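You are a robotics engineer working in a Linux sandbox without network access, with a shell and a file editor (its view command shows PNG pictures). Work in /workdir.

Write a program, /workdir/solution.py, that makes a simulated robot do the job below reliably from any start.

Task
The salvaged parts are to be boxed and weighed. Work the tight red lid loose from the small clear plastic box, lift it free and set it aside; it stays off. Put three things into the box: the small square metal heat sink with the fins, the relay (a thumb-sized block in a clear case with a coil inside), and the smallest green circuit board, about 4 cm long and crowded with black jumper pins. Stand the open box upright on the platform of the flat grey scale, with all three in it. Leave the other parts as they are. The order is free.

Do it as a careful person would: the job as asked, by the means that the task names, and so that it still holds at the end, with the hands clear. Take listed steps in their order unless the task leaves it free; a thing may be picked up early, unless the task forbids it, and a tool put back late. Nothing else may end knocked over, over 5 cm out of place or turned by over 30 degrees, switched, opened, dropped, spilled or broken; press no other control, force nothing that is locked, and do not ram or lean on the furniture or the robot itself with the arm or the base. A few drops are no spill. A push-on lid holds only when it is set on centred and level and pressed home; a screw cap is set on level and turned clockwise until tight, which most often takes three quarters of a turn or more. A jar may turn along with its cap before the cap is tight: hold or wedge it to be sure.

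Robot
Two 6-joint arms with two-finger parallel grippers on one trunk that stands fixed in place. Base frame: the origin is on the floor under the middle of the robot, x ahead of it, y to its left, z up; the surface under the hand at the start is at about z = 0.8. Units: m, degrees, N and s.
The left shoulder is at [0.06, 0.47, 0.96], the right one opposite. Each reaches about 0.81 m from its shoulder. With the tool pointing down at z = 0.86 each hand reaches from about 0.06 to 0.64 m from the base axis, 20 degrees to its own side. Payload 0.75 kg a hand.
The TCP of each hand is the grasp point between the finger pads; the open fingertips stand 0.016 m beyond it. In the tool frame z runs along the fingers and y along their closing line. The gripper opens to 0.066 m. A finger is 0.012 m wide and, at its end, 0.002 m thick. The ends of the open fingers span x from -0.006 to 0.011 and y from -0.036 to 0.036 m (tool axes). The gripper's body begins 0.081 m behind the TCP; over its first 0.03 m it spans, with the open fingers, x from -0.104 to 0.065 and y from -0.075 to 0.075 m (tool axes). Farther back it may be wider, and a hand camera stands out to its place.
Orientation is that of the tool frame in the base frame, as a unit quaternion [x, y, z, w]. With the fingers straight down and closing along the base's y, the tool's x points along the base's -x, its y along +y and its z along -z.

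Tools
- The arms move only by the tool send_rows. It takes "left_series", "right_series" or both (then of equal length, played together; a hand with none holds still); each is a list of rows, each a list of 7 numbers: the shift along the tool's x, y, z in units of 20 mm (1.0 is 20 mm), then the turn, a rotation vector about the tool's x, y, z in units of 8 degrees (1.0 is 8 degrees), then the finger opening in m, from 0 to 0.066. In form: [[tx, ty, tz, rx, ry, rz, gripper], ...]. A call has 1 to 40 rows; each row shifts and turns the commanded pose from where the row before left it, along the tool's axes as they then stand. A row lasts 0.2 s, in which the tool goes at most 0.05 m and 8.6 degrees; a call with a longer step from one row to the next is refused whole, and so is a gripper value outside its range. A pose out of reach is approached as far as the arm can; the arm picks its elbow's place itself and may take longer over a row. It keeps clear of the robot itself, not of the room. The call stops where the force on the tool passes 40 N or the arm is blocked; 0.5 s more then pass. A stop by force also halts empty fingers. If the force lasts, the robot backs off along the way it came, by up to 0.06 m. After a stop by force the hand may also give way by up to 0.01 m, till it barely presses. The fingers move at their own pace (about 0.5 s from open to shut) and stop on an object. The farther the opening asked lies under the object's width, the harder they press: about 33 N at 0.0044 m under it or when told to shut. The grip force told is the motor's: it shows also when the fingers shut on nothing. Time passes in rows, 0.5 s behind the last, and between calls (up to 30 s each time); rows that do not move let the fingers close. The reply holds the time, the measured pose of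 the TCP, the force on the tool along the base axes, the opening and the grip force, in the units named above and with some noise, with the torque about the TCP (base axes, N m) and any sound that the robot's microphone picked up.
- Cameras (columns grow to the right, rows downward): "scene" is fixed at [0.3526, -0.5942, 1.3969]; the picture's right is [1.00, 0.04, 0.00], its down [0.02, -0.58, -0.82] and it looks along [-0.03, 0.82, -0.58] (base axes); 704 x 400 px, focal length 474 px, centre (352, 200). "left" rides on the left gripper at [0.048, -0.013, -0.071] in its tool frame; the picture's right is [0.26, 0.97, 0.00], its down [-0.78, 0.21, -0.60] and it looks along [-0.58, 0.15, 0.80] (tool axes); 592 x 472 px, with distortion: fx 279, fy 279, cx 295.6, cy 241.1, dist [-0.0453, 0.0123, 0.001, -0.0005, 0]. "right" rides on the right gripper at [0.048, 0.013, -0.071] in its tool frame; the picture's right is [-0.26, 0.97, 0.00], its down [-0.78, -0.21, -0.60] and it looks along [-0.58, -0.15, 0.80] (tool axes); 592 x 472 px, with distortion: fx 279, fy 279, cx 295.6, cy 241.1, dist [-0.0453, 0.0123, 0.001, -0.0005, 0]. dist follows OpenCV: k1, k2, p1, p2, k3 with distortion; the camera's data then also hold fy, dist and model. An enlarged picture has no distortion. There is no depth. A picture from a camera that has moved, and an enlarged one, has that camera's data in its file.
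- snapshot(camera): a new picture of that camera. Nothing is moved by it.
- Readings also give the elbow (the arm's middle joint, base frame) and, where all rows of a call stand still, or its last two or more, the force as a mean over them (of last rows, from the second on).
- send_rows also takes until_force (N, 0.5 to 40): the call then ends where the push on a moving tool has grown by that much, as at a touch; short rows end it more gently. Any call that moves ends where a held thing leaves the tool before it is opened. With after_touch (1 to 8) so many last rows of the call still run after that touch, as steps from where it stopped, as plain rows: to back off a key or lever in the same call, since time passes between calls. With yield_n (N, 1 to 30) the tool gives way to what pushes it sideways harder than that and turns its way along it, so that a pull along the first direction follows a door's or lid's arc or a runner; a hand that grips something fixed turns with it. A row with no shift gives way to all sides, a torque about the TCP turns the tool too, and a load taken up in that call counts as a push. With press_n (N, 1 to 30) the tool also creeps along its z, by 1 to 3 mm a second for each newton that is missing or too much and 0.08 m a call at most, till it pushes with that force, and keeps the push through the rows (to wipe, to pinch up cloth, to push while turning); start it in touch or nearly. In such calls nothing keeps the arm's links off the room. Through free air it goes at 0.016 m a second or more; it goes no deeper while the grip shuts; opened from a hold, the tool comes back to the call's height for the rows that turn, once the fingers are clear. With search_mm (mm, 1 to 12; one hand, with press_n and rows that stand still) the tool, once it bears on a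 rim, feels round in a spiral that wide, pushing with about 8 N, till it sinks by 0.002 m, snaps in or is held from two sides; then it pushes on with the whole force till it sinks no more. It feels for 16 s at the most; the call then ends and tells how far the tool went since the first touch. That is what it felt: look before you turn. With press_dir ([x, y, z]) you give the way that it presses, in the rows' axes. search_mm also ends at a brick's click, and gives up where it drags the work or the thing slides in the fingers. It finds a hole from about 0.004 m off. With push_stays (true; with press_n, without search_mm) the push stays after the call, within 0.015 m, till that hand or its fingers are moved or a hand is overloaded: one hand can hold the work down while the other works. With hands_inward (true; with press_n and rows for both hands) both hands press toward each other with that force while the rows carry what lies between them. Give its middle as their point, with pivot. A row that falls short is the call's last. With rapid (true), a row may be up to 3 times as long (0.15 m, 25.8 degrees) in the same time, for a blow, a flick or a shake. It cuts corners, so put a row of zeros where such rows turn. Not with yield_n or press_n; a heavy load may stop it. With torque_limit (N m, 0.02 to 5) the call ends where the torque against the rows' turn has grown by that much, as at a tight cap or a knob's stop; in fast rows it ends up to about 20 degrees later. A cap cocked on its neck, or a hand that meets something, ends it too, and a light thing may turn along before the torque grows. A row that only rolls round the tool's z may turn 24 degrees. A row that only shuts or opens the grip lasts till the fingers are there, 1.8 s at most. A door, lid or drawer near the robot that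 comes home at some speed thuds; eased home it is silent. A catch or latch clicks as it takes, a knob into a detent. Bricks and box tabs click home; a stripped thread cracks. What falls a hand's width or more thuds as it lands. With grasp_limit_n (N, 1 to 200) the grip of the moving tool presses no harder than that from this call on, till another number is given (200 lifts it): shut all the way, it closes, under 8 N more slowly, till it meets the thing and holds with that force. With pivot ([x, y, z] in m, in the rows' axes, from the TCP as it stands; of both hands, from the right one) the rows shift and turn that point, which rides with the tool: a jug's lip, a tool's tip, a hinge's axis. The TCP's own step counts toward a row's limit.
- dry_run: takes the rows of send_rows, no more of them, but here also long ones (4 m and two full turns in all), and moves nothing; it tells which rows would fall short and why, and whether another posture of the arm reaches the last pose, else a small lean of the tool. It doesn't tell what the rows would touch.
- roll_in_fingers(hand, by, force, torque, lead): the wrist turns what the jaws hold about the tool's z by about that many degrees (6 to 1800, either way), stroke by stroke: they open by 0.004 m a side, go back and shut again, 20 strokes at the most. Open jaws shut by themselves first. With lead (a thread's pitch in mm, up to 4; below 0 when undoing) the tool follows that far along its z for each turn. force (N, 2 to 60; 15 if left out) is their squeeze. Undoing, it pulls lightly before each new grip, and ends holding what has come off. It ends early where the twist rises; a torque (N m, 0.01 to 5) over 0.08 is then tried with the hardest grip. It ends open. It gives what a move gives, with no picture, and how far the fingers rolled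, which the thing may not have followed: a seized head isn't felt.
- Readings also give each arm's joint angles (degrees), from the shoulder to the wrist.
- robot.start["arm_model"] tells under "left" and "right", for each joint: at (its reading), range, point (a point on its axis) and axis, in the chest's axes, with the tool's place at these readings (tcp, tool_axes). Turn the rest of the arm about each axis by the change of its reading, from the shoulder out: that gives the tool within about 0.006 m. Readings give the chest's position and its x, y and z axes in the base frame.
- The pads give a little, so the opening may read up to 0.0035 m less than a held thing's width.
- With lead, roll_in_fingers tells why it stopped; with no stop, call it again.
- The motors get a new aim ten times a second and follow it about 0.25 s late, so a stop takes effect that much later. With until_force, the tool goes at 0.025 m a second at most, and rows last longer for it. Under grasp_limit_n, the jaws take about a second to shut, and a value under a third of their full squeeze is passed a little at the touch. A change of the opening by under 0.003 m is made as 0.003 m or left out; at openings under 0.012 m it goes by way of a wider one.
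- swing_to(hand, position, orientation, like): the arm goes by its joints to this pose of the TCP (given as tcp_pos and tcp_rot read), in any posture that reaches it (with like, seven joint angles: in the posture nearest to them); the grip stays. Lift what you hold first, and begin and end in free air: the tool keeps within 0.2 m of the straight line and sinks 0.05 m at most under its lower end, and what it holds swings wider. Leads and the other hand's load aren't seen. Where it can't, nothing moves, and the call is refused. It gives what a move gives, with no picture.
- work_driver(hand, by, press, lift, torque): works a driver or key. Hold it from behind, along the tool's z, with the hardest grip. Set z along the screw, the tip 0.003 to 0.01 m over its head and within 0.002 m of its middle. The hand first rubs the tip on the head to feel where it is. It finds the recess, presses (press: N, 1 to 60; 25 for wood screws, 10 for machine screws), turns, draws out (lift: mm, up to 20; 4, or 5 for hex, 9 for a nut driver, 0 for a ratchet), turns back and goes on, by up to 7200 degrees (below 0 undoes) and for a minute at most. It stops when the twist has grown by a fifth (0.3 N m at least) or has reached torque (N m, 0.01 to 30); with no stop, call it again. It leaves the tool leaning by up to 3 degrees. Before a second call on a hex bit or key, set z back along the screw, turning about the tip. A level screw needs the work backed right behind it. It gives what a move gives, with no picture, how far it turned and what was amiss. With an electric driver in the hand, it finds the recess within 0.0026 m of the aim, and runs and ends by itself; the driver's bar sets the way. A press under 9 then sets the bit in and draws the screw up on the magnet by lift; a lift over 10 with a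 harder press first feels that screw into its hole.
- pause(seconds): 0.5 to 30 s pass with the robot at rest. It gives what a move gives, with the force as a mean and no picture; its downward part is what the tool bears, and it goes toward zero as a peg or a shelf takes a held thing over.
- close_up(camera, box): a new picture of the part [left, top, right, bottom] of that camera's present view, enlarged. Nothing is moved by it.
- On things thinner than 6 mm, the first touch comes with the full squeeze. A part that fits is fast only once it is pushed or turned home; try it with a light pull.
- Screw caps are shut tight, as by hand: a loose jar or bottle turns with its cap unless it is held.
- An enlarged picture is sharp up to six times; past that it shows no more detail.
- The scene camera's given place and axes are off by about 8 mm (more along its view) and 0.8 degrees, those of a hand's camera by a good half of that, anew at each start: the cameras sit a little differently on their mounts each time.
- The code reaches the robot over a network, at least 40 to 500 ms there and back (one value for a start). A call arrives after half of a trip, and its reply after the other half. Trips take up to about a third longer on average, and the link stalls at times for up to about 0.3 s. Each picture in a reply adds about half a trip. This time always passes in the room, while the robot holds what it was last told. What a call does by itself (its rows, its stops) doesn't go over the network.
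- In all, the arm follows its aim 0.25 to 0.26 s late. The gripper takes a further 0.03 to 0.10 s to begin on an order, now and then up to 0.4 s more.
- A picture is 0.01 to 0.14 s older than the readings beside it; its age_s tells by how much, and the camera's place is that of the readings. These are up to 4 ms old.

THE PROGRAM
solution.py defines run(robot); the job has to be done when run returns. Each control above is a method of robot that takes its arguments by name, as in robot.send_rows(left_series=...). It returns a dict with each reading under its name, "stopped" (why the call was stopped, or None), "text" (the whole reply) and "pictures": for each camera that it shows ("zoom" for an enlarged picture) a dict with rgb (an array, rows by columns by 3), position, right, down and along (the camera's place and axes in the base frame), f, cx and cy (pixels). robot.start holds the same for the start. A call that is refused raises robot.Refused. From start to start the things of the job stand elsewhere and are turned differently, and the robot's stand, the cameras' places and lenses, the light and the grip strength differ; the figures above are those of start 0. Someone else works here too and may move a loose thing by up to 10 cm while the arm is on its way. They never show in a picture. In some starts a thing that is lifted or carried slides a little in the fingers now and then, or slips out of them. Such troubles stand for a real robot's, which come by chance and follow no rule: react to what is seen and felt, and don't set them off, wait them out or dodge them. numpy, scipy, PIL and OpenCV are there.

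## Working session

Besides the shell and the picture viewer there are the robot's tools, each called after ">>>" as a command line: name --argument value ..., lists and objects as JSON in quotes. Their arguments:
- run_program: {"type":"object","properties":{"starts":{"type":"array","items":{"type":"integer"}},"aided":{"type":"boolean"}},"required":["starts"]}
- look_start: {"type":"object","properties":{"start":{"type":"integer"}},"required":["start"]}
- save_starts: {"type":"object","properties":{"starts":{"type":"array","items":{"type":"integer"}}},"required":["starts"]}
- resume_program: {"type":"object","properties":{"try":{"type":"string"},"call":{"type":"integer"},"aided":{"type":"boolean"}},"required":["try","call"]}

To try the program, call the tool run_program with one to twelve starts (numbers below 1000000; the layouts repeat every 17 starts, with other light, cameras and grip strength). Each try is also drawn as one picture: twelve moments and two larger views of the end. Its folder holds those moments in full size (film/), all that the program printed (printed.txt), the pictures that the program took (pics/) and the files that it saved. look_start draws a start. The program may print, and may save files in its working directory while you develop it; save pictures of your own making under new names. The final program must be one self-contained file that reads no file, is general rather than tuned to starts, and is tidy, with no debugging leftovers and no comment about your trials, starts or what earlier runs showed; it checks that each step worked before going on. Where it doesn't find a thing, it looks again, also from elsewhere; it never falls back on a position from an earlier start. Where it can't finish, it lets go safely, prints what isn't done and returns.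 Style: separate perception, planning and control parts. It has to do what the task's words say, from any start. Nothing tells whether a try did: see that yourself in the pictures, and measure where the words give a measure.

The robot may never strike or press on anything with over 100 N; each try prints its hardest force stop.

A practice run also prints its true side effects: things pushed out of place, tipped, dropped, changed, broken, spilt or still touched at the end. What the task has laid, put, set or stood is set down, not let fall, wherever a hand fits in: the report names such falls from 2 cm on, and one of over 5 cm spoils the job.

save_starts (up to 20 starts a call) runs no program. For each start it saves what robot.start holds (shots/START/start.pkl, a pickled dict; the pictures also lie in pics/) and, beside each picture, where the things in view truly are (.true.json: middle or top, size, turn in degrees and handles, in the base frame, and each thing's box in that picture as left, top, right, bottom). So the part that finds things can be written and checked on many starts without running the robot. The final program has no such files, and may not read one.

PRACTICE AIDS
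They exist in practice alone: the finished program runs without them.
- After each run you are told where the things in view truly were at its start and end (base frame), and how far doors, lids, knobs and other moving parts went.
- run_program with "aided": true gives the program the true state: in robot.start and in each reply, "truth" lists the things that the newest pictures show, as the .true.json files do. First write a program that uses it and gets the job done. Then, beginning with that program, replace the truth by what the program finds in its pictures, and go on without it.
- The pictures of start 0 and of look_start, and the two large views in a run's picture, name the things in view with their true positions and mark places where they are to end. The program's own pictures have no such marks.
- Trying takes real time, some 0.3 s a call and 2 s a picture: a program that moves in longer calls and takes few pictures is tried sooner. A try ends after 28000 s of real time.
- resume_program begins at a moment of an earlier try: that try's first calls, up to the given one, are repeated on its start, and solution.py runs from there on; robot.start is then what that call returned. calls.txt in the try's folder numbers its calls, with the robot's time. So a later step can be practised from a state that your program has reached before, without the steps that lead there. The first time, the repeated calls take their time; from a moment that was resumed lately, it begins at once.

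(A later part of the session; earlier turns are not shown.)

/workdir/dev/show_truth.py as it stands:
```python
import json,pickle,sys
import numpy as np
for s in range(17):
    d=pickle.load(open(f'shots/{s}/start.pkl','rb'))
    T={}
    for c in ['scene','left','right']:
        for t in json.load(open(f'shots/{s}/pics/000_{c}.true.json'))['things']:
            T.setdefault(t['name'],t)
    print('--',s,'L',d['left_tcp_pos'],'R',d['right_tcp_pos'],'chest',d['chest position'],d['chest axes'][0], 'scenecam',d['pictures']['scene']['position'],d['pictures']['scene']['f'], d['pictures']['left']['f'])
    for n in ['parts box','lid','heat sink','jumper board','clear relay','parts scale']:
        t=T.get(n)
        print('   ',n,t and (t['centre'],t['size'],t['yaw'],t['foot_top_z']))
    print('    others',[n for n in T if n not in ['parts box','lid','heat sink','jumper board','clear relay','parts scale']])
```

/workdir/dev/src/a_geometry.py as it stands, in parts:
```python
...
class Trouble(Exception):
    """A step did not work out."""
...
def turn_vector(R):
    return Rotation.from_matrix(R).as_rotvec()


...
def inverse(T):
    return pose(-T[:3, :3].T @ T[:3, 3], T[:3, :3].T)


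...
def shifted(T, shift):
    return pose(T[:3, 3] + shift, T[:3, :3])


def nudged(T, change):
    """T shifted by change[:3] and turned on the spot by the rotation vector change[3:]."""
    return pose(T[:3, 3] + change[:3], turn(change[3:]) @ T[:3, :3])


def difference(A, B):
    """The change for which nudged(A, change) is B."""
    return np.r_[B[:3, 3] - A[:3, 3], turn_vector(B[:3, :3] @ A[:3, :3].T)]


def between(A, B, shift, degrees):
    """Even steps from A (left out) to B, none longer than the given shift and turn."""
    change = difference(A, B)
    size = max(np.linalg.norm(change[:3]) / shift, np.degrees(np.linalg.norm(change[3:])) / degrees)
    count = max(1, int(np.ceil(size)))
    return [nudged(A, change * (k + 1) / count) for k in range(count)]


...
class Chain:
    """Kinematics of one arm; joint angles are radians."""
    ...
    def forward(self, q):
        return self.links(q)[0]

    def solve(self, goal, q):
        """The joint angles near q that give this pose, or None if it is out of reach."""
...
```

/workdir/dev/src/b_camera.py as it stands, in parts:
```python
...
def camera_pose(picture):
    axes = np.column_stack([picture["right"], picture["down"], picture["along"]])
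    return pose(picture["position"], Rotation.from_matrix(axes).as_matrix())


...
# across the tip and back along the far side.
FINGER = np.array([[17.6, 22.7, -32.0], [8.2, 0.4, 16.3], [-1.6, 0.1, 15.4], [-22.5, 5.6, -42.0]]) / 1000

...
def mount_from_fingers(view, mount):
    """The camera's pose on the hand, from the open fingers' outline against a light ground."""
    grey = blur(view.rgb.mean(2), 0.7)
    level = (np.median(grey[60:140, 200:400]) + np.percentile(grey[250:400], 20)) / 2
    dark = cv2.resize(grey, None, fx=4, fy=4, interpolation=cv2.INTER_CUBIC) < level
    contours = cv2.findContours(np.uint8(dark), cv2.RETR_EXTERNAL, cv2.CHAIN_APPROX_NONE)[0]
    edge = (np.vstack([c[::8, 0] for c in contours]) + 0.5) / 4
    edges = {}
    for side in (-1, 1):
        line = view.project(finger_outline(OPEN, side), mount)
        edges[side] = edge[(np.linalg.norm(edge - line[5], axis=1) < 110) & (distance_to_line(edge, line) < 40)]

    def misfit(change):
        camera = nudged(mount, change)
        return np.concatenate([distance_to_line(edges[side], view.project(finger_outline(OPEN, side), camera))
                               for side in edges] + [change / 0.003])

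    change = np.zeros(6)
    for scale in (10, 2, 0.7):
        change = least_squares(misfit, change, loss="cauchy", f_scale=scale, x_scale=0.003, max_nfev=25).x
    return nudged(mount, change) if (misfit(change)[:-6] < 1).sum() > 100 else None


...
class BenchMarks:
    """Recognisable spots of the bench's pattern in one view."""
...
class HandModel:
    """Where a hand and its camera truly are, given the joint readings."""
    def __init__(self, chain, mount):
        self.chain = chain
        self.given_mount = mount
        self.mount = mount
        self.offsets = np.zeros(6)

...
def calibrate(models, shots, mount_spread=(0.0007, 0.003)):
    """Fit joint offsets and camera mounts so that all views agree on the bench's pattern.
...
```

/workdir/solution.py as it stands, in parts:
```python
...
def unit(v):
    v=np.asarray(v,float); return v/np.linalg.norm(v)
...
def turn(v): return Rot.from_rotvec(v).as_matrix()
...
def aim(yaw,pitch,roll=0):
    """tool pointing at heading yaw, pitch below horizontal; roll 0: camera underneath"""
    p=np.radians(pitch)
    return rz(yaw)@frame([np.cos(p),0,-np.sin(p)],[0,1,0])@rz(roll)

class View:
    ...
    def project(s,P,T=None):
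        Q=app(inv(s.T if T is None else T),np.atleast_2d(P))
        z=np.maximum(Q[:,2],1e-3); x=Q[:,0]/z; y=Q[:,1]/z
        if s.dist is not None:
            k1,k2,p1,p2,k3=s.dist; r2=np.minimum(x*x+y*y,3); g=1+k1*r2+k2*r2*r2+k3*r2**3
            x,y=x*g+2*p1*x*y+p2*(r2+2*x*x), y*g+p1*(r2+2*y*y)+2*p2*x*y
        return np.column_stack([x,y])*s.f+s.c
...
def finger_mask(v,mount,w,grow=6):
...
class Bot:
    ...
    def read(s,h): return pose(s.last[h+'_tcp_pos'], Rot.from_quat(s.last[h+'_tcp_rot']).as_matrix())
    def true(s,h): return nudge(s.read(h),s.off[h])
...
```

```bash
cd /workdir/dev/src; cat > d_planning.py <<'EOF'
# ======================================================================================
# Planning
# ======================================================================================

def reach(model, goal, stretch=40.0):
    """The true joint angles for a tool pose if the arm holds it with ease, else None.

    Ease means a bent wrist and an elbow that is `stretch` degrees or more from its limit of reach.
    """
    chain = model.chain
    wrist = goal[:3, 3] - 0.2 * goal[:3, 2] - chain.points[1]
    if np.linalg.norm(wrist) > 0.605:
        return None
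    waist = -np.arctan2(wrist[1], wrist[0])
    q = chain.solve(goal, np.r_[waist, np.radians([25, 75, 0, 60]), waist + np.arctan2(*-goal[:2, 1] * [1, -1])])
    if q is None:
        return None
    elbow, forearm, wrist_bend, roll = np.degrees(q[2:])
    return q if stretch <= elbow <= 140 and abs(forearm) < 110 and 22 < wrist_bend < 120 and abs(roll) < 165 else None


def looking_at(model, spot, height, axes):
    """The tool pose that puts the camera `height` over a spot, which shows above the fingertips."""
    sight = unit(axes @ (model.mount[:3, 2] - 0.25 * model.mount[:3, 1]))
    camera = spot - sight * height / -sight[2] if sight[2] < -0.3 else spot + UP
    return pose(camera - axes @ model.mount[:3, 3], axes)


def survey_poses(model, middle, side, count):
    """Views of the bench around `middle` in postures that differ as much as they can."""
    options = []
    for along, height, heading, pitch, roll in itertools.product(
            (-0.03, 0.1) if side > 0 else (0.05, -0.1), (0.17, 0.25), (0, 45, 90), (60, 85), (-35, 35)):
        spot = np.r_[middle[:2] + [-0.06, along], BENCH]
        axes = aim(-side * heading, pitch, roll)
        goal = looking_at(model, spot, height, axes)
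        q = reach(model, goal, 50)
        if q is not None and goal[2, 3] > BENCH + 0.11 and q[2] < np.radians(125):
            options.append((q, goal))
    chosen = options[:1]
    while len(chosen) < min(count, len(options)):
        chosen.append(max(options, key=lambda option: min(
            np.linalg.norm((option[0] - q) * [2, 2, 1.5, 1, 1, 0.6]) for q, _ in chosen)))
    return [goal for _, goal in sorted(chosen, key=lambda option: option[0][5])]


EOF
cat > e_control.py <<'EOF'
# ======================================================================================
# Control
# ======================================================================================

class Link:
    """The robot, its newest readings and the sounds heard so far."""

    def __init__(self, robot):
        self.robot = robot
        self.readings = dict(robot.start)
        self.sounds = []

    def call(self, tool, **arguments):
        reply = getattr(self.robot, tool)(**arguments)
        self.readings.update(reply)
        self.sounds += [line for line in reply["text"].splitlines() if line.startswith("heard")]
        return reply


class Arm:
    """One arm, moved in true base coordinates with its sag and friction allowed for."""

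    SAG = np.radians([0, -1.55, -0.8, -4.0, -3.0, 0])
    FRICTION = np.radians([0.12, 0.43, 0.45, 0.13, 0.2, 0.2])
    LOAD_FRICTION = np.radians([0, 0.8, 0, 0, 0, 0])

    def __init__(self, link, name):
        self.link, self.name = link, name
        self.side = 1 if name == "left" else -1
        start = link.readings
        chest = pose(start["chest position"], Rotation.from_matrix(np.transpose(start["chest axes"])).as_matrix())
        self.chain = Chain(start["arm_model"][name], chest)
        self.model = HandModel(self.chain, inverse(self.chain.tool) @ camera_pose(start["pictures"][name]))
        self.grip = self.width
        self.sense = np.array([0.0, -1, 0, 0, 0, 0])
        self.command = self.command_for(self.joints())

    def reading(self, what):
        return self.link.readings[f"{self.name}_{what}"]

    @property
    def width(self):
        return self.reading("gripper_width")

    @property
    def pose(self):
        return self.model.tool(self.joints())

    def joints(self, tool=None):
        """The joint readings, refined by the finer reading of the tool's pose."""
        rough = np.radians(self.reading("joint angles"))[Chain.JOINTS]
        if tool is None:
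            tool = pose(self.reading("tcp_pos"), Rotation.from_quat(self.reading("tcp_rot")).as_matrix())
        fine = self.chain.solve(tool, rough)
        return rough if fine is None else fine

    def command_for(self, q):
        """The commanded pose under which the joints, turning as they last did, stop at q."""
        load = self.chain.load(q)
        return self.chain.forward(q + self.SAG * load + self.sense * (self.FRICTION + self.LOAD_FRICTION * abs(load)))

    def look(self, around=None, span=None):
        """A picture from the hand's camera; with `around`, enlarged to about `span` metres there."""
        if around is None:
            picture = self.link.call("snapshot", camera=self.name)["pictures"][self.name]
            return self.placed(picture)
        whole = View(self.link.robot.start["pictures"][self.name])
        whole.pose = self.model.camera(self.joints())
        size = np.array(whole.rgb.shape[1::-1])
        half = size / size[1] * whole.focal * span / 2 / np.linalg.norm(around - whole.pose[:3, 3])
        half = np.clip(half, size / 12, size / 2)
        middle = np.clip(whole.project(around)[0], half, size - half)
        box = [int(v) for v in np.r_[middle - half, middle + half]]
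        return self.placed(self.link.call("close_up", camera=self.name, box=box)["pictures"]["zoom"], zoomed=True)

    def placed(self, picture, zoomed=False):
        """The picture as a view with the camera's true pose and the fingers masked."""
        view = View(picture)
        given = self.chain.forward(self.joints()) @ self.model.given_mount
        view.lens = inverse(given) @ view.pose if zoomed else np.eye(4)
        view.joints = self.joints() if zoomed else self.joints(view.pose @ inverse(self.model.given_mount))
        view.pose = self.model.camera(view.joints) @ view.lens
        view.hidden = finger_mask(view, self.model.mount @ view.lens, self.width)
        return view

    def send(self, commands, **options):
        """Play commanded poses as rows. Returns why the robot stopped, or None."""
        steps = [step for A, B in zip([self.command] + commands, commands) for step in between(A, B, 0.045, 8.3)]
        for first in range(0, len(steps), 40):
            rows = []
            for step in steps[first:first + 40]:
                change = inverse(self.command) @ step
                rows.append([*change[:3, 3] / 0.02, *np.degrees(turn_vector(change[:3, :3])) / 8, self.grip])
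                self.command = step
            stopped = self.link.call("send_rows", **{self.name + "_series": np.array(rows).tolist()}, **options)["stopped"]
            if stopped:
                self.command = self.command_for(self.joints())
                return stopped
        return None

    def follow(self, path, free=True, **options):
        """Take the tool along true poses. In free air the command is then tied to the readings anew."""
        q = turning_point = self.joints()
        commands = []
        for goal in path:
            q = self.chain.solve(goal, q + self.model.offsets)
            if q is None:
                raise Trouble(f"the {self.name} arm cannot reach {goal[:3, 3].round(3)}")
            q = q - self.model.offsets
            moved = ((q - turning_point) * self.sense > 0) | (abs(q - turning_point) > np.radians(0.1))
            self.sense = np.where(moved, np.sign(q - turning_point), self.sense)
            turning_point = np.where(moved, q, turning_point)
            commands.append(self.command_for(q))
        stopped = self.send(commands, **options)
        if free:
            self.command = self.command_for(self.joints())
        return stopped

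    def move(self, goal, step=0.02, within=None, free=True):
        """Go straight to a pose, easing in and out; with `within`, correct till it is that near."""
        for _ in range(1 if within is None else 4):
            start = self.pose
            change = difference(start, goal)
            count = len(between(start, goal, step, 250 * step)) + 1
            stopped = self.follow([nudged(start, change * share) for share in eased(count)], free)
            if stopped or within is None or np.linalg.norm(difference(self.pose, goal)[:3]) < within:
                return stopped
        return None

    def travel(self, goal):
        """Go straight through free air, the hand turning the way that suits the joints."""
        end = reach(self.model, goal, 25)
        if end is None:
            raise Trouble(f"the {self.name} arm cannot reach {goal[:3, 3].round(3)}")
        for _ in range(3):
            start, q = self.pose, self.joints() + self.model.offsets
            count = int(max(np.linalg.norm(difference(start, goal)[:3]) / 0.03, np.degrees(abs(end - q)).max() / 6)) + 2
            path = [pose(start[:3, 3] + (goal - start)[:3, 3] * share, self.chain.forward(q + (end - q) * share)[:3, :3])
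                    for share in eased(count)]
            if not self.follow(path):
                return
        raise Trouble(f"the {self.name} arm is blocked")

    def fingers(self, opening, rows=3, **options):
        self.grip = opening
        return self.send([self.command] * rows, **options)


def eased(count):
    shares = np.arange(1, count + 1) / count
    return shares - 0.12 * np.sin(2 * np.pi * shares)


EOF
cd /workdir; cat > dev/spy.py <<'EOF'

# ---------------- development only ----------------
import pickle, json, time, traceback
np.set_printoptions(precision=4, suppress=True, linewidth=220)
def log(*a):
    with open('log.txt','a') as f: print(*a,file=f)
def res(*a):
    log(*a)
    with open('res.txt','a') as f: print(*a,file=f)
def mm(v): return (np.asarray(v)*1000).round(1)
def d6(A,B): return (difference(A,B)*([1000]*3+[57.3]*3)).round(1)
SHORT={'parts box':'box','lid':'lid','heat sink':'hs','jumper board':'jb','clear relay':'rl','parts scale':'sc'}
class Spy:
    def __init__(s,robot):
        s.r=robot; s.start=robot.start; s.Refused=robot.Refused; s.n=0; s.T={}; s.arms={}; s.seen(robot.start); s.last=robot.start
    def seen(s,r):
        out=''
        for t in r.get('truth',[]):
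            o=s.T.get(t['name']); s.T[t['name']]=t
            if o and 'centre' in t and (np.abs(np.subtract(o['centre'],t['centre'])).max()>.0009 or o.get('tilt')!=t.get('tilt') or o.get('yaw')!=t.get('yaw')):
                out+=' %s[%d %d %d y%d t%d]'%(SHORT.get(t['name'],t['name']),*np.round(np.array(t['centre'])*1000),t.get('yaw',0),t.get('tilt',0))
        return out
    def __getattr__(s,name):
        def call(**kw):
            r=getattr(s.r,name)(**kw); s.n+=1; s.last=r; o=''
            for h in('left','right'):
                if h+'_series' in kw and h in s.arms:
                    a=s.arms[h]; a.link.readings.update(r); T=a.pose
                    o+=' %s n%d p%s pitch%.0f F%s w%.1f/%.0f q%s'%(h[0].upper(),len(kw[h+'_series']),mm(T[:3,3]),np.degrees(np.arcsin(-T[2,2])),np.round(r[h+'_wrist_force']).astype(int),r[h+'_gripper_width']*1000,r[h+'_finger_force'],np.round(np.delete(r[h+'_joint angles'],2)).astype(int))
            log(s.n,'t%.0f'%r['time_s'] if 'time_s' in r else '',name if not o else '',kw.get('camera',''),o,s.seen(r),r.get('stopped') or '',*[l for l in r['text'].split('\n') if l.startswith('heard')])
            return r
        return call
_init=Arm.__init__
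def _arm_init(s,link,name):
    _init(s,link,name)
    if isinstance(link.robot,Spy): link.robot.arms[name]=s
Arm.__init__=_arm_init
_follow=Arm.follow
def _arm_follow(s,path,free=True,**kw):
    q0=s.joints(); s0=s.sense.copy(); r=_follow(s,path,free,**kw); q=s.joints(); g=s.chain.solve(path[-1],q+s.model.offsets)
    log('      err',d6(path[-1],s.pose))
    if g is not None and free and not r:
        with open('track.txt','a') as f: print(json.dumps(dict(h=s.name,q0=q0.tolist(),s0=s0.tolist(),q=q.tolist(),s=s.sense.tolist(),g=(g-s.model.offsets).tolist(),l0=s.chain.load(q0).tolist(),l=s.chain.load(q).tolist(),n=len(path),w=s.width)),file=f)
    return r
Arm.follow=_arm_follow
def pack(v,**kw):
    d=dict(v.__dict__); d['rgb']=cv2.imencode('.png',v.rgb)[1]; d['hidden']=cv2.imencode('.png',np.uint8(v.hidden))[1]; d.update(kw); return d
def unpack(d):
    v=View.__new__(View); v.__dict__.update(d); v.rgb=cv2.imdecode(d['rgb'],1); v.hidden=cv2.imdecode(d['hidden'],0)>0; return v
EOF
cat > dev/e18.py <<'EOF'
def setup(robot,keep=None):
    spy=Spy(robot); link=Link(spy); arms=[Arm(link,n) for n in('left','right')]; c=np.array(spy.T['lid']['centre']); shots=[]
    for a in arms[::1]:
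        a.move(pose([0.40,a.side*0.32,1.12],aim(0,90)),step=0.03); a.move(pose([0.55,a.side*0.3,1.3],aim(-a.side*20,-17)),step=0.03)
        v=a.look(); m=mount_from_fingers(v,a.model.mount); res('mount',a.name,d6(a.model.mount,m)); a.model.mount=m
        if keep is not None: keep.append(pack(v,h=a.name,kind='wall',mount=m))
        a.move(pose([0.33,a.side*0.40,1.08],aim(0,90)),step=0.03)
    for k,a in enumerate(arms):
        for T in survey_poses(a.model,c,a.side,8):
            a.travel(T); v=a.look(); shots.append((k,v.joints,BenchMarks(v,c+[0,a.side*.05,0])))
            if keep is not None: keep.append(pack(v,h=a.name,kind='survey'))
        a.travel(pose([0.33,a.side*0.40,1.08],aim(0,90)))
    m0=[a.model.mount for a in arms]; ok=calibrate([a.model for a in arms],shots)
    for a,m in zip(arms,m0): res('cal',ok,np.degrees(a.model.offsets).round(1),d6(m,a.model.mount))
    return spy,link,arms
def run(robot):
    keep=[]; spy,link,arms=setup(robot,keep)
    for d in keep:
        a=arms[d['h']=='right']; d['pose']=a.model.camera(d['joints']); d['T']=dict(spy.T)
    keep.append(pack(View(link.call('snapshot',camera='scene')['pictures']['scene']),kind='scene',T=dict(spy.T)))
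    for a,names in zip(arms,(['heat sink','jumper board','clear relay','lid'],['clear relay','parts scale'])):
        for n in names:
            for hgt in(0.22,0.14):
                p=np.array(spy.T[n]['centre']); az=np.degrees(np.arctan2(*(p-a.chain.points[1])[1::-1]))
                for pitch in(75,65,55,45,35):
                    T=looking_at(a.model,p,hgt,aim(az,pitch))
                    if reach(a.model,T) is not None and T[2,3]>0.875: break
                else: res('no view',a.name,n,hgt); continue
                a.travel(shifted(T,[0,0,max(0,0.93-T[2,3])])); a.move(T,within=0.001)
                if hgt<.2 or n=='parts scale': v=a.look(); keep.append(pack(v,h=a.name,kind='full',name=n,T=dict(spy.T)))
                if n!='parts scale': v=a.look(p,0.16); keep.append(pack(v,h=a.name,kind='zoom',name=n,T=dict(spy.T)))
                a.move(shifted(T,[0,0,max(0,0.93-T[2,3])]))
        a.travel(pose([0.33,a.side*0.40,1.08],aim(0,90)))
    pickle.dump(dict(views=keep,models=[a.model.__dict__|dict(chain=a.chain.__dict__) for a in arms]),open('views.pkl','wb'))
EOF
cat > dev/mk.sh <<'EOF'
#!/bin/bash
cd /workdir; cat dev/src/*.py "$@" > solution.py; python3 -c "import ast;ast.parse(open('solution.py').read())"
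EOF
chmod +x dev/mk.sh; dev/mk.sh dev/spy.py dev/e18.py
python3 - <<'EOF'
import pickle,time
exec(open('/workdir/solution.py').read())
for s in(0,5,14):
    st=pickle.load(open(f'/workdir/shots/{s}/start.pkl','rb'))
    class R: start=st
    link=Link(R); c=np.array([t for t in json.load(open(f'/workdir/shots/{s}/pics/000_scene.true.json'))['things'] if t['name']=='lid'][0]['centre'])
    for n in('left','right'):
        a=Arm(link,n); t=time.time(); P=survey_poses(a.model,c,a.side,8); print(s,n,time.time()-t,len(P),mm(a.model.mount[:3,3]),mm(a.command[:3,3]-a.pose[:3,3]),np.degrees(reach(a.model,pose([0.33,a.side*0.40,1.08],aim(0,90)))))
        if s==14:
            for T in P: print('  ',mm(T[:3,3]),np.degrees(reach(a.model,T)).round())
EOF
python3 dev/show_truth.py | grep -E "^--|box|heat|jumper" | awk '/^--/{printf "\n%s ",$2;next}{sub(/\], \[.*\], /,"] y"); sub(/, \[0.8.*/,""); printf "%s",$0}' | cut -c1-220
```

```text
0 left 0.03856229782104492 8 [ 47.4 -12.6 -70.2] [-3.4  2.6 11.4] [ 14.5248 -15.1049 102.3534   0.0098  92.8004  14.4845]
0 right 0.09871673583984375 8 [ 46.6  13.1 -70.4] [-2.3 -4.4 24.1] [ 14.5291 -15.0575 102.3061   0.017   92.7971  14.4749]
5 left 0.036985158920288086 8 [ 47.9 -12.3 -70.2] [-2.6  1.3 14.8] [ 14.532  -15.0931 102.3271   0.0101  92.8046  14.4828]
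5 right 0.09281754493713379 8 [ 48.3  13.7 -70.4] [-1.9 -3.6 22.8] [ 14.5183 -15.0912 102.3127   0.0143  92.8173  14.4803]
14 left 0.0345606803894043 8 [ 48.  -13.4 -70.6] [-2.1  2.6 16. ] [ 14.5382 -15.1058 102.3592   0.0067  92.7836  14.4973]
   [ 397.3  317.  1012.3] [   9.   -2.  106.   31.   73. -125.]
   [381.  151.1 983.8] [ 43.  17.  82.   4.  78. -83.]
   [324.4 187.9 924.7] [ 35.   2. 121.  35.  45. -43.]
   [ 218.8  144.  1012.3] [ 71. -15. 120. -17.  48.  -1.]
   [316.6   3.8 982.4] [60. 34. 55.  2. 87.  5.]
   [288.9 101.  983.8] [60. 14. 86. -4. 77. 26.]
   [223.1 -29.9 932.3] [ 83.  33.  71. -31.  74.  56.]
   [ 123.   117.3 1012.3] [ 96.   1. 103. -30.  81.  67.]
14 right 0.139479398727417 8 [ 47.4  11.7 -70.6] [-1.3 -1.6 18.5] [ 14.5125 -15.1107 102.3559   0.014   92.7946  14.4633]
   [ 287.8 -157.3 1005. ] [ 43.  -7. 113.  27.  55. -24.]
   [322.6 -35.2 983.7] [ 59.  28.  66.  -1.  82. -21.]
   [ 216.9 -163.9 1011.7] [ 70. -19. 124. -16.  48.  -2.]
   [275.6 -81.  931.7] [ 66.   6. 114. -19.  33.  -1.]
   [ 290.5 -125.6  982.5] [57.  9. 94. -1. 72. 47.]
   [221.9  11.2 931.7] [ 83.  29.  78. -31.  72.  57.]
   [ 221.9 -138.8  931.7] [ 79.   4. 117. -35.  59.  63.]
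   [252.8  67.3 925. ] [ 80.  43.  55. -30.  78. 120.]

0     parts box ([0.42, 0.13, 0.826] y-90.0    heat sink ([0.467, 0.363, 0.807] y131.0    jumper board ([0.552, 0.258, 0.811] y176.0
1     parts box ([0.42, 0.03, 0.826] y-90.0    heat sink ([0.489, 0.22, 0.807] y37.0    jumper board ([0.573, 0.151, 0.811] y-113.0
2     parts box ([0.42, 0.08, 0.826] y-90.0    heat sink ([0.431, 0.198, 0.807] y117.0    jumper board ([0.553, 0.2, 0.811] y-88.0
3     parts box ([0.42, 0.08, 0.826] y-90.0    heat sink ([0.351, 0.24, 0.807] y150.0    jumper board ([0.546, 0.208, 0.811] y58.0
4     parts box ([0.42, 0.08, 0.826] y-90.0    heat sink ([0.374, 0.247, 0.807] y-154.0    jumper board ([0.571, 0.187, 0.811] y-93.0
5     parts box ([0.47, 0.08, 0.826] y-90.0    heat sink ([0.403, 0.288, 0.807] y-16.0    jumper board ([0.583, 0.205, 0.811] y-70.0
6     parts box ([0.42, 0.13, 0.826] y-90.0    heat sink ([0.476, 0.286, 0.807] y-134.0    jumper board ([0.554, 0.245, 0.811] y166.0
7     parts box ([0.47, 0.08, 0.826] y-90.0    heat sink ([0.487, 0.32, 0.807] y-131.0    jumper board ([0.595, 0.212, 0.811] y-119.0
8     parts box ([0.42, 0.03, 0.826] y-90.0    heat sink ([0.335, 0.219, 0.807] y-47.0    jumper board ([0.542, 0.16, 0.811] y102.0
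9     parts box ([0.42, 0.13, 0.826] y-90.0    heat sink ([0.343, 0.358, 0.807] y-147.0    jumper board ([0.552, 0.216, 0.811] y103.0
10     parts box ([0.42, 0.08, 0.826] y-90.0    heat sink ([0.405, 0.228, 0.807] y146.0    jumper board ([0.557, 0.192, 0.811] y10.0
11     parts box ([0.47, 0.13, 0.826] y-90.0    heat sink ([0.444, 0.362, 0.807] y55.0    jumper board ([0.599, 0.253, 0.811] y120.0
12     parts box ([0.47, 0.13, 0.826] y-90.0    heat sink ([0.401, 0.382, 0.807] y166.0    jumper board ([0.617, 0.232, 0.811] y-104.0
13     parts box ([0.42, 0.08, 0.826] y-90.0    heat sink ([0.421, 0.323, 0.807] y51.0    jumper board ([0.56, 0.223, 0.811] y60.0
14     parts box ([0.42, -0.02, 0.826] y-90.0    heat sink ([0.382, 0.253, 0.807] y-175.0    jumper board ([0.537, 0.071, 0.811] y-87.0
15     parts box ([0.47, 0.08, 0.826] y-90.0    heat sink ([0.457, 0.337, 0.807] y-13.0    jumper board ([0.616, 0.184, 0.811] y102.0
16     parts box ([0.42, 0.08, 0.826] y-90.0    heat sink ([0.406, 0.277, 0.807] y-99.0    jumper board ([0.555, 0.197, 0.811] y22.0
```

```bash
cd /workdir; python3 - <<'EOF'
exec(open('/workdir/solution.py').read())
for d in ['runs/025_start14','runs/025_start5']:
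    D=pickle.load(open(d+'/cal.pkl','rb'))
    for h in('left','right'):
        E=np.array([difference(D['nom'][h],inverse(w['T'])@camera_pose(w['pic'])) for w in D['views'] if w['h']==h])*([1000]*3+[57.3]*3)
        print(np.median(E,0).round(2),E.std(0).round(2),np.abs(E).max(0).round(2))
EOF
```

```text
[-0.11 -0.13  0.05 -0.02 -0.08  0.07] [0.27 0.36 0.21 0.07 0.07 0.06] [0.51 0.7  0.65 0.26 0.24 0.15]
[ 0.42 -1.15 -0.17  0.07 -0.08  0.01] [0.56 0.44 0.35 0.06 0.08 0.07] [1.48 1.85 0.98 0.15 0.29 0.12]
[ 0.62  0.15 -0.28  0.   -0.06  0.01] [0.29 0.32 0.31 0.06 0.08 0.08] [1.26 0.76 0.98 0.12 0.16 0.26]
[-0.17  0.94 -0.11 -0.   -0.05  0.01] [0.52 0.54 0.39 0.04 0.05 0.05] [1.17 2.04 0.95 0.09 0.14 0.13]
```

```bash
cd /workdir; python3 - <<'EOF'
exec(open('/workdir/solution.py').read())
for d in ['runs/025_start14','runs/025_start5']:
    D=pickle.load(open(d+'/cal.pkl','rb'))
    for h in('left','right'):
        V=[w for w in D['views'] if w['h']==h]; K=Chain(D['model'][h],pose(D['chest']))
        E=np.array([difference(w['T']@D['nom'][h],camera_pose(w['pic'])) for w in V])*([1000]*3+[57.3]*3)
        print('cam-tcp',np.median(E,0).round(2),E.std(0).round(2))
        E=np.array([difference(K.forward(np.radians(w['q'])),w['T']) for w in V])*([1000]*3+[57.3]*3)
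        print(' tcp-fk',np.median(E,0).round(2),E.std(0).round(2))
        E=np.array([difference(K.forward(np.radians(w['q']))@D['nom'][h],camera_pose(w['pic'])) for w in V])*([1000]*3+[57.3]*3)
        print(' cam-fk',np.median(E,0).round(2),E.std(0).round(2))
EOF
```

```text
cam-tcp [ 0.04 -0.32 -0.01 -0.02 -0.09 -0.05] [0.25 0.23 0.24 0.07 0.06 0.05]
 tcp-fk [ 0.05 -0.05 -0.29  0.01 -0.02 -0.01] [0.22 0.24 0.25 0.06 0.06 0.06]
 cam-fk [ 0.02 -0.38 -0.34 -0.01 -0.09 -0.05] [0.3  0.32 0.3  0.06 0.07 0.05]
cam-tcp [ 0.56 -1.28  0.04  0.03 -0.12 -0.03] [0.23 0.3  0.24 0.06 0.07 0.06]
 tcp-fk [-0.03 -0.12 -0.17 -0.01  0.   -0.  ] [0.25 0.27 0.24 0.07 0.05 0.07]
 cam-fk [ 0.55 -1.37 -0.08  0.02 -0.12 -0.03] [0.37 0.36 0.36 0.06 0.05 0.05]
cam-tcp [-0.15  0.72 -0.06 -0.03 -0.01 -0.02] [0.33 0.31 0.22 0.07 0.08 0.07]
 tcp-fk [ 0.07 -0.1  -0.12  0.    0.01  0.  ] [0.22 0.28 0.23 0.06 0.07 0.06]
 cam-fk [-0.08  0.68 -0.05 -0.01 -0.   -0.02] [0.38 0.32 0.32 0.06 0.06 0.08]
cam-tcp [-0.62  0.92  0.11  0.02 -0.03 -0.01] [0.3  0.33 0.27 0.06 0.04 0.05]
 tcp-fk [ 0.02 -0.03 -0.07  0.01  0.01  0.01] [0.27 0.28 0.35 0.05 0.05 0.07]
 cam-fk [-0.5   0.8   0.03  0.05 -0.01  0.  ] [0.39 0.36 0.44 0.06 0.05 0.06]
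```

```bash
cd /workdir; f=$(ls runs/*/pics/*zoom*.json | head -400 | grep -v true | tail -1); echo $f; cat $f; echo; cat $(dirname $f)/000_scene.json; for f in $(ls runs/*/pics/*zoom*.json | grep -v true); do python3 -c "
import json,sys; d=json.load(open('$f')); print('$f',d) if d['position'][1]>-0.5 else None"; done 2>/dev/null | head -3
```

```text
runs/014_start2/pics/080_zoom.json
{"position": [0.8539, -0.0334, 1.5915], "right": [0.1532, 0.9882, 0.0], "down": [0.7891, -0.1223, -0.602], "along": [-0.5949, 0.0922, -0.7985], "f": 2742.3, "cx": 17.6, "cy": -93.3, "age_s": 0.103}
{"position": [0.8539, -0.0334, 1.5915], "right": [0.1532, 0.9882, 0.0], "down": [0.7891, -0.1223, -0.602], "along": [-0.5949, 0.0922, -0.7985], "f": 467.4, "cx": 352.0, "cy": 200.0, "age_s": 0.112}runs/003_start0/pics/007_zoom.json {'position': [0.4061, 0.3366, 0.9386], 'right': [0.9669, 0.219, -0.1316], 'down': [0.2063, -0.365, 0.9079], 'along': [0.1508, -0.9049, -0.3981], 'f': 674.0, 'cx': 322.1, 'cy': 378.6, 'age_s': 0.039}
runs/003_start0/pics/010_zoom.json {'position': [0.411, 0.3449, 0.8579], 'right': [0.9691, 0.1296, -0.21], 'down': [0.1948, 0.1203, 0.9735], 'along': [0.1514, -0.9843, 0.0913], 'f': 671.7, 'cx': 327.0, 'cy': 427.7, 'age_s': 0.037}
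runs/003_start0/pics/019_zoom.json {'position': [0.2734, 0.1385, 0.9159], 'right': [-0.2562, 0.9666, -0.0106], 'down': [0.7688, 0.2103, 0.604], 'along': [0.586, 0.1465, -0.797], 'f': 663.2, 'cx': 521.9, 'cy': -92.6, 'age_s': 0.048}
```

```bash
cd /workdir; python3 - <<'EOF'
import re
p='dev/src/e_control.py'; s=open(p).read()
a=s.index('    def joints(self, tool=None):'); b=s.index('    def command_for')
s=s[:a]+'''    def joints(self):
        """The joint angles, as the mean of their own reading and that of the tool's pose."""
        read = np.radians(self.reading("joint angles"))[Chain.JOINTS]
        tool = pose(self.reading("tcp_pos"), Rotation.from_quat(self.reading("tcp_rot")).as_matrix())
        solved = self.chain.solve(tool, read)
        return read if solved is None else (read + solved) / 2

'''+s[b:]
a=s.index('    def placed('); b=s.index('    def send(')
s=s[:a]+'''    def placed(self, picture):
        """The picture as a view with the camera's true pose and the fingers masked."""
        view = View(picture)
        view.pose = self.model.camera(self.joints())
        view.hidden = finger_mask(view, self.model.mount, self.width)
        return view

'''+s[b:]
s=s.replace('["zoom"], zoomed=True)','["zoom"])').replace("np.array([0.0, -1, 0, 0, 0, 0])","np.zeros(6)")
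open(p,'w').write(s)
p='dev/src/b_camera.py'; s=open(p).read()
s=s.replace("        self.given_mount = mount\n","").replace("[[17.6, 22.7, -32.0], [8.2, 0.4, 16.3], [-1.6, 0.1, 15.4], [-22.5, 5.6, -42.0]]","[[17.6, 22.7, -31.0], [8.2, 0.4, 17.3], [-1.6, 0.1, 16.4], [-22.5, 5.6, -41.0]]")
open(p,'w').write(s)
p='dev/e18.py'; s=open(p).read()
s=s.replace("v.joints","a.joints()").replace("pack(v,h=a.name,","pack(v,joints=a.joints(),h=a.name,")
open(p,'w').write(s)
EOF
dev/mk.sh dev/spy.py dev/e18.py
```

```text
(no output)
```

>>> run_program --starts '[14]' --aided true

```text
start 14: the program crashed; ended at 2 s after 1 calls; force stops 0; side effects: none; picture: runs/026_start14/film.png
truly, at the start (base frame, m): parts box middle [0.42, -0.02, 0.826], turned -90.0 degrees; heat sink middle [0.382, 0.253, 0.807], turned -175.0 degrees; jumper board middle [0.537, 0.071, 0.811], turned -87.0 degrees; clear relay middle [0.598, -0.008, 0.812], turned -83.0 degrees; parts scale pan top [0.398, -0.25, 0.818], turned -90.0 degrees; lid middle [0.42, -0.02, 0.851], turned -90.0 degrees; parts scale middle [0.38, -0.25, 0.809], turned -90.0 degrees; parts scale tare button middle [0.294, -0.305, 0.819], slid to -0.0 (shut 0.0, open 0.002); 20-pin memory chip marked 006 middle [0.554, -0.049, 0.805], turned -102.0 degrees; tin signal modulator middle [0.578, -0.143, 0.813], turned -98.0 degrees; 20-pin memory chip marked 005 middle [0.564, -0.05, 0.805], turned -112.0 degrees; red wire middle [0.581, -0.167, 0.803]; orange wire middle [0.589, -0.166, 0.805]; 16-pin memory chip middle [0.578, -0.054, 0.805], turned -98.0 degrees; blue wire middle [0.59, -0.181, 0.804]; edge connector adapter middle [0.55, 0.002, 0.804], turned -95.0 degrees
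truly, at the end (base frame, m): parts box middle [0.42, -0.02, 0.826], turned -90.0 degrees; heat sink middle [0.382, 0.253, 0.807], turned -175.0 degrees; jumper board middle [0.537, 0.071, 0.811], turned -87.0 degrees; clear relay middle [0.598, -0.008, 0.812], turned -83.0 degrees; parts scale pan top [0.398, -0.25, 0.818], turned -90.0 degrees; lid middle [0.42, -0.02, 0.851], turned -90.0 degrees; parts scale middle [0.38, -0.25, 0.809], turned -90.0 degrees; parts scale tare button middle [0.294, -0.305, 0.819], slid to -0.0 (shut 0.0, open 0.002); chip tester power switch middle [0.567, 0.394, 0.845], slid to 0.0 (shut 0.0, open 0.012); 20-pin memory chip marked 006 middle [0.554, -0.049, 0.805], turned -102.0 degrees; tin signal modulator middle [0.578, -0.143, 0.813], turned -98.0 degrees; 20-pin memory chip marked 005 middle [0.564, -0.05, 0.805], turned -112.0 degrees; red wire middle [0.581, -0.167, 0.803]; orange wire middle [0.589, -0.166, 0.805]; 16-pin memory chip middle [0.578, -0.054, 0.805], turned -98.0 degrees; blue wire middle [0.59, -0.181, 0.804]
truly, parts that move: parts scale tare button slides from 0 (shut) to 2 (open) mm: -0 at the start, -0 to -0 on the way, -0 at the end; chip tester power switch slides from 0 (shut) to 12 (open) mm: 0 at the start, 0 to 0 on the way, 0 at the end
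Traceback (most recent call last):
  File "solution.py", line 647, in run
    keep=[]; spy,link,arms=setup(robot,keep)
                           ~~~~~^^^^^^^^^^^^
  File "solution.py", line 634, in setup
    a.move(pose([0.40,a.side*0.32,1.12],aim(0,90)),step=0.03); a.move(pose([0.55,a.side*0.3,1.3],aim(-a.side*20,-17)),step=0.03)
                                                               ~~~~~~^^^^^^^^^^^^^^^^^^^^^^^^^^^^^^^^^^^^^^^^^^^^^^^^^^^^^^^^^^^
  File "solution.py", line 553, in move
    stopped = self.follow([nudged(start, change * share) for share in eased(count)], free)
  File "solution.py", line 621, in _arm_follow
    q0=s.joints(); s0=s.sense.copy(); r=_follow(s,path,free,**kw); q=s.joints(); g=s.chain.solve(path[-1],q+s.model.offsets)
                                        ~~~~~~~^^^^^^^^^^^^^^^^^^
  File "solution.py", line 536, in follow
    raise Trouble(f"the {self.name} arm cannot reach {goal[:3, 3].round(3)}")
<run_path>.Trouble: the left arm cannot reach [0.544 0.301 1.293]
```

```bash
cd /workdir; python3 - <<'EOF'
p='dev/e18.py'; s=open(p).read()
s=s.replace("a.move(pose([0.40,a.side*0.32,1.12],aim(0,90)),step=0.03); a.move(pose([0.55,a.side*0.3,1.3],aim(-a.side*20,-17)),step=0.03)","a.travel(pose([0.45,a.side*0.37,1.39],aim(-a.side*14,0)))")
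s=s.replace("a.move(pose([0.33,a.side*0.40,1.08],aim(0,90)),step=0.03)","a.travel(pose([0.33,a.side*0.40,1.08],aim(0,90)))")
open(p,'w').write(s)
EOF
dev/mk.sh dev/spy.py dev/e18.py
cat > dev/fake.py <<'EOF'
# kinematic stand-in for the robot, to catch planning errors before a run
import pickle,json,sys,os
src=open('/workdir/solution.py').read(); exec(src)
s=int(sys.argv[1]); st=pickle.load(open(f'/workdir/shots/{s}/start.pkl','rb')); os.makedirs('/tmp/fake',exist_ok=True); os.chdir('/tmp/fake'); os.system('rm -f *.txt')
st['truth']=[t for c in('scene','left','right') for t in json.load(open(f'/workdir/shots/{s}/pics/000_{c}.true.json'))['things']]
class Fake:
    Refused=Exception
    def __init__(s):
        s.start=st; s.d=dict(st,text='',stopped=None); s.K={h:Chain(st['arm_model'][h],pose(st['chest position'])) for h in('left','right')}; s.q={h:s.K[h].rest for h in s.K}
    def send_rows(s,**kw):
        for h in s.K:
            if h+'_series' not in kw: continue
            T=s.K[h].forward(s.q[h]); assert len(kw[h+'_series'])<=40
            for r in kw[h+'_series']:
                T=T@pose(np.array(r[:3])*.02,turn(np.radians(r[3:6])*8)); q=s.K[h].solve(T,s.q[h])
                if q is None: print('unreachable row',h,T[:3,3])
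                else: s.q[h]=q
            T=s.K[h].forward(s.q[h]); s.d.update({h+'_tcp_pos':T[:3,3],h+'_tcp_rot':Rotation.from_matrix(T[:3,:3]).as_quat(),h+'_joint angles':np.insert(np.degrees(s.q[h]),2,0),h+'_gripper_width':r[6]})
        return dict(s.d)
    def snapshot(s,camera): return dict(s.d)
    def close_up(s,camera,box): return dict(s.d,pictures=dict(zoom=st['pictures'][camera]))
Arm.SAG=Arm.SAG*0; Arm.FRICTION=Arm.FRICTION*0; Arm.LOAD_FRICTION=Arm.LOAD_FRICTION*0
mount_from_fingers=lambda v,m:m
calibrate=lambda *a,**k:[8,8]
BenchMarks=lambda *a:None
run(Fake())
EOF
for s in 14 5 0; do python3 dev/fake.py $s; grep "no view" /tmp/fake/res.txt; done
```

```text
(no output)
```

>>> run_program --starts '[14,5]' --aided true

```text
start 14: the program ran to its end; ended at 207 s after 126 calls; force stops 0; side effects: none; picture: runs/027_start14/film.png
truly, at the start (base frame, m): parts box middle [0.42, -0.02, 0.826], turned -90.0 degrees; heat sink middle [0.382, 0.253, 0.807], turned -175.0 degrees; jumper board middle [0.537, 0.071, 0.811], turned -87.0 degrees; clear relay middle [0.598, -0.008, 0.812], turned -83.0 degrees; parts scale pan top [0.398, -0.25, 0.818], turned -90.0 degrees; lid middle [0.42, -0.02, 0.851], turned -90.0 degrees; parts scale middle [0.38, -0.25, 0.809], turned -90.0 degrees; parts scale tare button middle [0.294, -0.305, 0.819], slid to -0.0 (shut 0.0, open 0.002); 20-pin memory chip marked 006 middle [0.554, -0.049, 0.805], turned -102.0 degrees; tin signal modulator middle [0.578, -0.143, 0.813], turned -98.0 degrees; 20-pin memory chip marked 005 middle [0.564, -0.05, 0.805], turned -112.0 degrees; red wire middle [0.581, -0.167, 0.803]; orange wire middle [0.589, -0.166, 0.805]; 16-pin memory chip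 middle [0.578, -0.054, 0.805], turned -98.0 degrees; blue wire middle [0.59, -0.181, 0.804]; edge connector adapter middle [0.55, 0.002, 0.804], turned -95.0 degrees
truly, at the end (base frame, m): parts box middle [0.42, -0.02, 0.826], turned -90.0 degrees; heat sink middle [0.382, 0.253, 0.807], turned -175.0 degrees; jumper board middle [0.537, 0.071, 0.811], turned -87.0 degrees; clear relay middle [0.598, -0.008, 0.812], turned -83.0 degrees; parts scale pan top [0.398, -0.25, 0.818], turned -90.0 degrees; parts scale tare button middle [0.294, -0.305, 0.819], slid to -0.0 (shut 0.0, open 0.002); parts scale middle [0.38, -0.25, 0.809], turned -90.0 degrees; cell contact slider middle [0.55, -0.409, 0.839], slid to 0.0 (shut 0.0, open 0.007); cell tester load key middle [0.568, -0.459, 0.828], slid to -0.0 (shut 0.0, open 0.002); cell tester middle [0.58, -0.435, 0.821], turned -90.0 degrees; aa battery middle [0.56, -0.527, 0.807], turned 0.0 degrees; aa battery middle [0.56, -0.555, 0.807], turned 0.0 degrees; aa battery middle [0.56, -0.583, 0.807], turned 0.0 degrees; blue wire middle [0.59, -0.181, 0.804]; red wire middle [0.581, -0.167, 0.803]; black wire middle [0.602, -0.184, 0.808]
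truly, parts that move: parts scale tare button slides from 0 (shut) to 2 (open) mm: -0 at the start, -0 to -0 on the way, -0 at the end; cell contact slider slides from 0 (shut) to 7 (open) mm: 0 at the start, 0 to 0 on the way, 0 at the end; cell tester load key slides from 0 (shut) to 2 (open) mm: -0 at the start, -0 to -0 on the way, -0 at the end; chip tester power switch slides from 0 (shut) to 12 (open) mm: 0 at the start, 0 to 0 on the way, 0 at the end; chip tester test key slides from 0 (shut) to 2 (open) mm: -0 at the start, -0 to -0 on the way, -0 at the end; test socket lid turns from 0 (shut) to 105 (open) degrees: -0 at the start, -0 to -0 on the way, -0 at the end

start 5: the program ran to its end; ended at 219 s after 126 calls; force stops 0; side effects: none; picture: runs/027_start5/film.png
truly, at the start (base frame, m): parts box middle [0.47, 0.08, 0.826], turned -90.0 degrees; heat sink middle [0.403, 0.288, 0.807], turned -16.0 degrees; jumper board middle [0.583, 0.205, 0.811], turned -70.0 degrees; clear relay middle [0.648, 0.092, 0.812], turned -83.0 degrees; parts scale pan top [0.448, -0.15, 0.818], turned -90.0 degrees; parts scale tare button middle [0.344, -0.205, 0.819], slid to -0.0 (shut 0.0, open 0.002); lid middle [0.47, 0.08, 0.851], turned -90.0 degrees; parts scale middle [0.43, -0.15, 0.809], turned -90.0 degrees; chip tester power switch middle [0.617, 0.494, 0.845], slid to 0.0 (shut 0.0, open 0.012); edge connector adapter middle [0.6, 0.102, 0.804], turned -95.0 degrees; printer port bracket middle [0.677, 0.178, 0.813], turned -82.0 degrees; 20-pin memory chip marked 006 middle [0.604, 0.051, 0.805], turned -102.0 degrees; chip tester middle [0.645, 0.52, 0.828], turned -90.0 degrees; tin signal modulator middle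 [0.628, -0.043, 0.813], turned -98.0 degrees; 20-pin memory chip marked 005 middle [0.614, 0.05, 0.805], turned -112.0 degrees; red wire middle [0.631, -0.067, 0.803]
truly, at the end (base frame, m): heat sink middle [0.403, 0.288, 0.807], turned -16.0 degrees; jumper board middle [0.583, 0.205, 0.811], turned -70.0 degrees; clear relay middle [0.648, 0.092, 0.812], turned -83.0 degrees; parts scale pan top [0.448, -0.15, 0.818], turned -90.0 degrees; parts scale tare button middle [0.344, -0.205, 0.819], slid to -0.0 (shut 0.0, open 0.002); cell contact slider middle [0.6, -0.309, 0.839], slid to 0.0 (shut 0.0, open 0.007); parts scale middle [0.43, -0.15, 0.809], turned -90.0 degrees; cell tester load key middle [0.618, -0.359, 0.828], slid to -0.0 (shut 0.0, open 0.002); aa battery middle [0.61, -0.427, 0.807], turned 0.0 degrees; aa battery middle [0.61, -0.455, 0.807], turned 0.0 degrees; aa battery middle [0.61, -0.483, 0.807], turned 0.0 degrees; cell tester middle [0.63, -0.335, 0.821], turned -90.0 degrees; lid middle [0.47, 0.08, 0.851], turned -90.0 degrees
truly, parts that move: parts scale tare button slides from 0 (shut) to 2 (open) mm: -0 at the start, -0 to -0 on the way, -0 at the end; chip tester power switch slides from 0 (shut) to 12 (open) mm: 0 at the start, 0 to 0 on the way, 0 at the end; cell contact slider slides from 0 (shut) to 7 (open) mm: 0 at the start, 0 to 0 on the way, 0 at the end; cell tester load key slides from 0 (shut) to 2 (open) mm: -0 at the start, -0 to -0 on the way, -0 at the end; test socket lid turns from 0 (shut) to 105 (open) degrees: -0 at the start, -0 to -0 on the way, -0 at the end
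```

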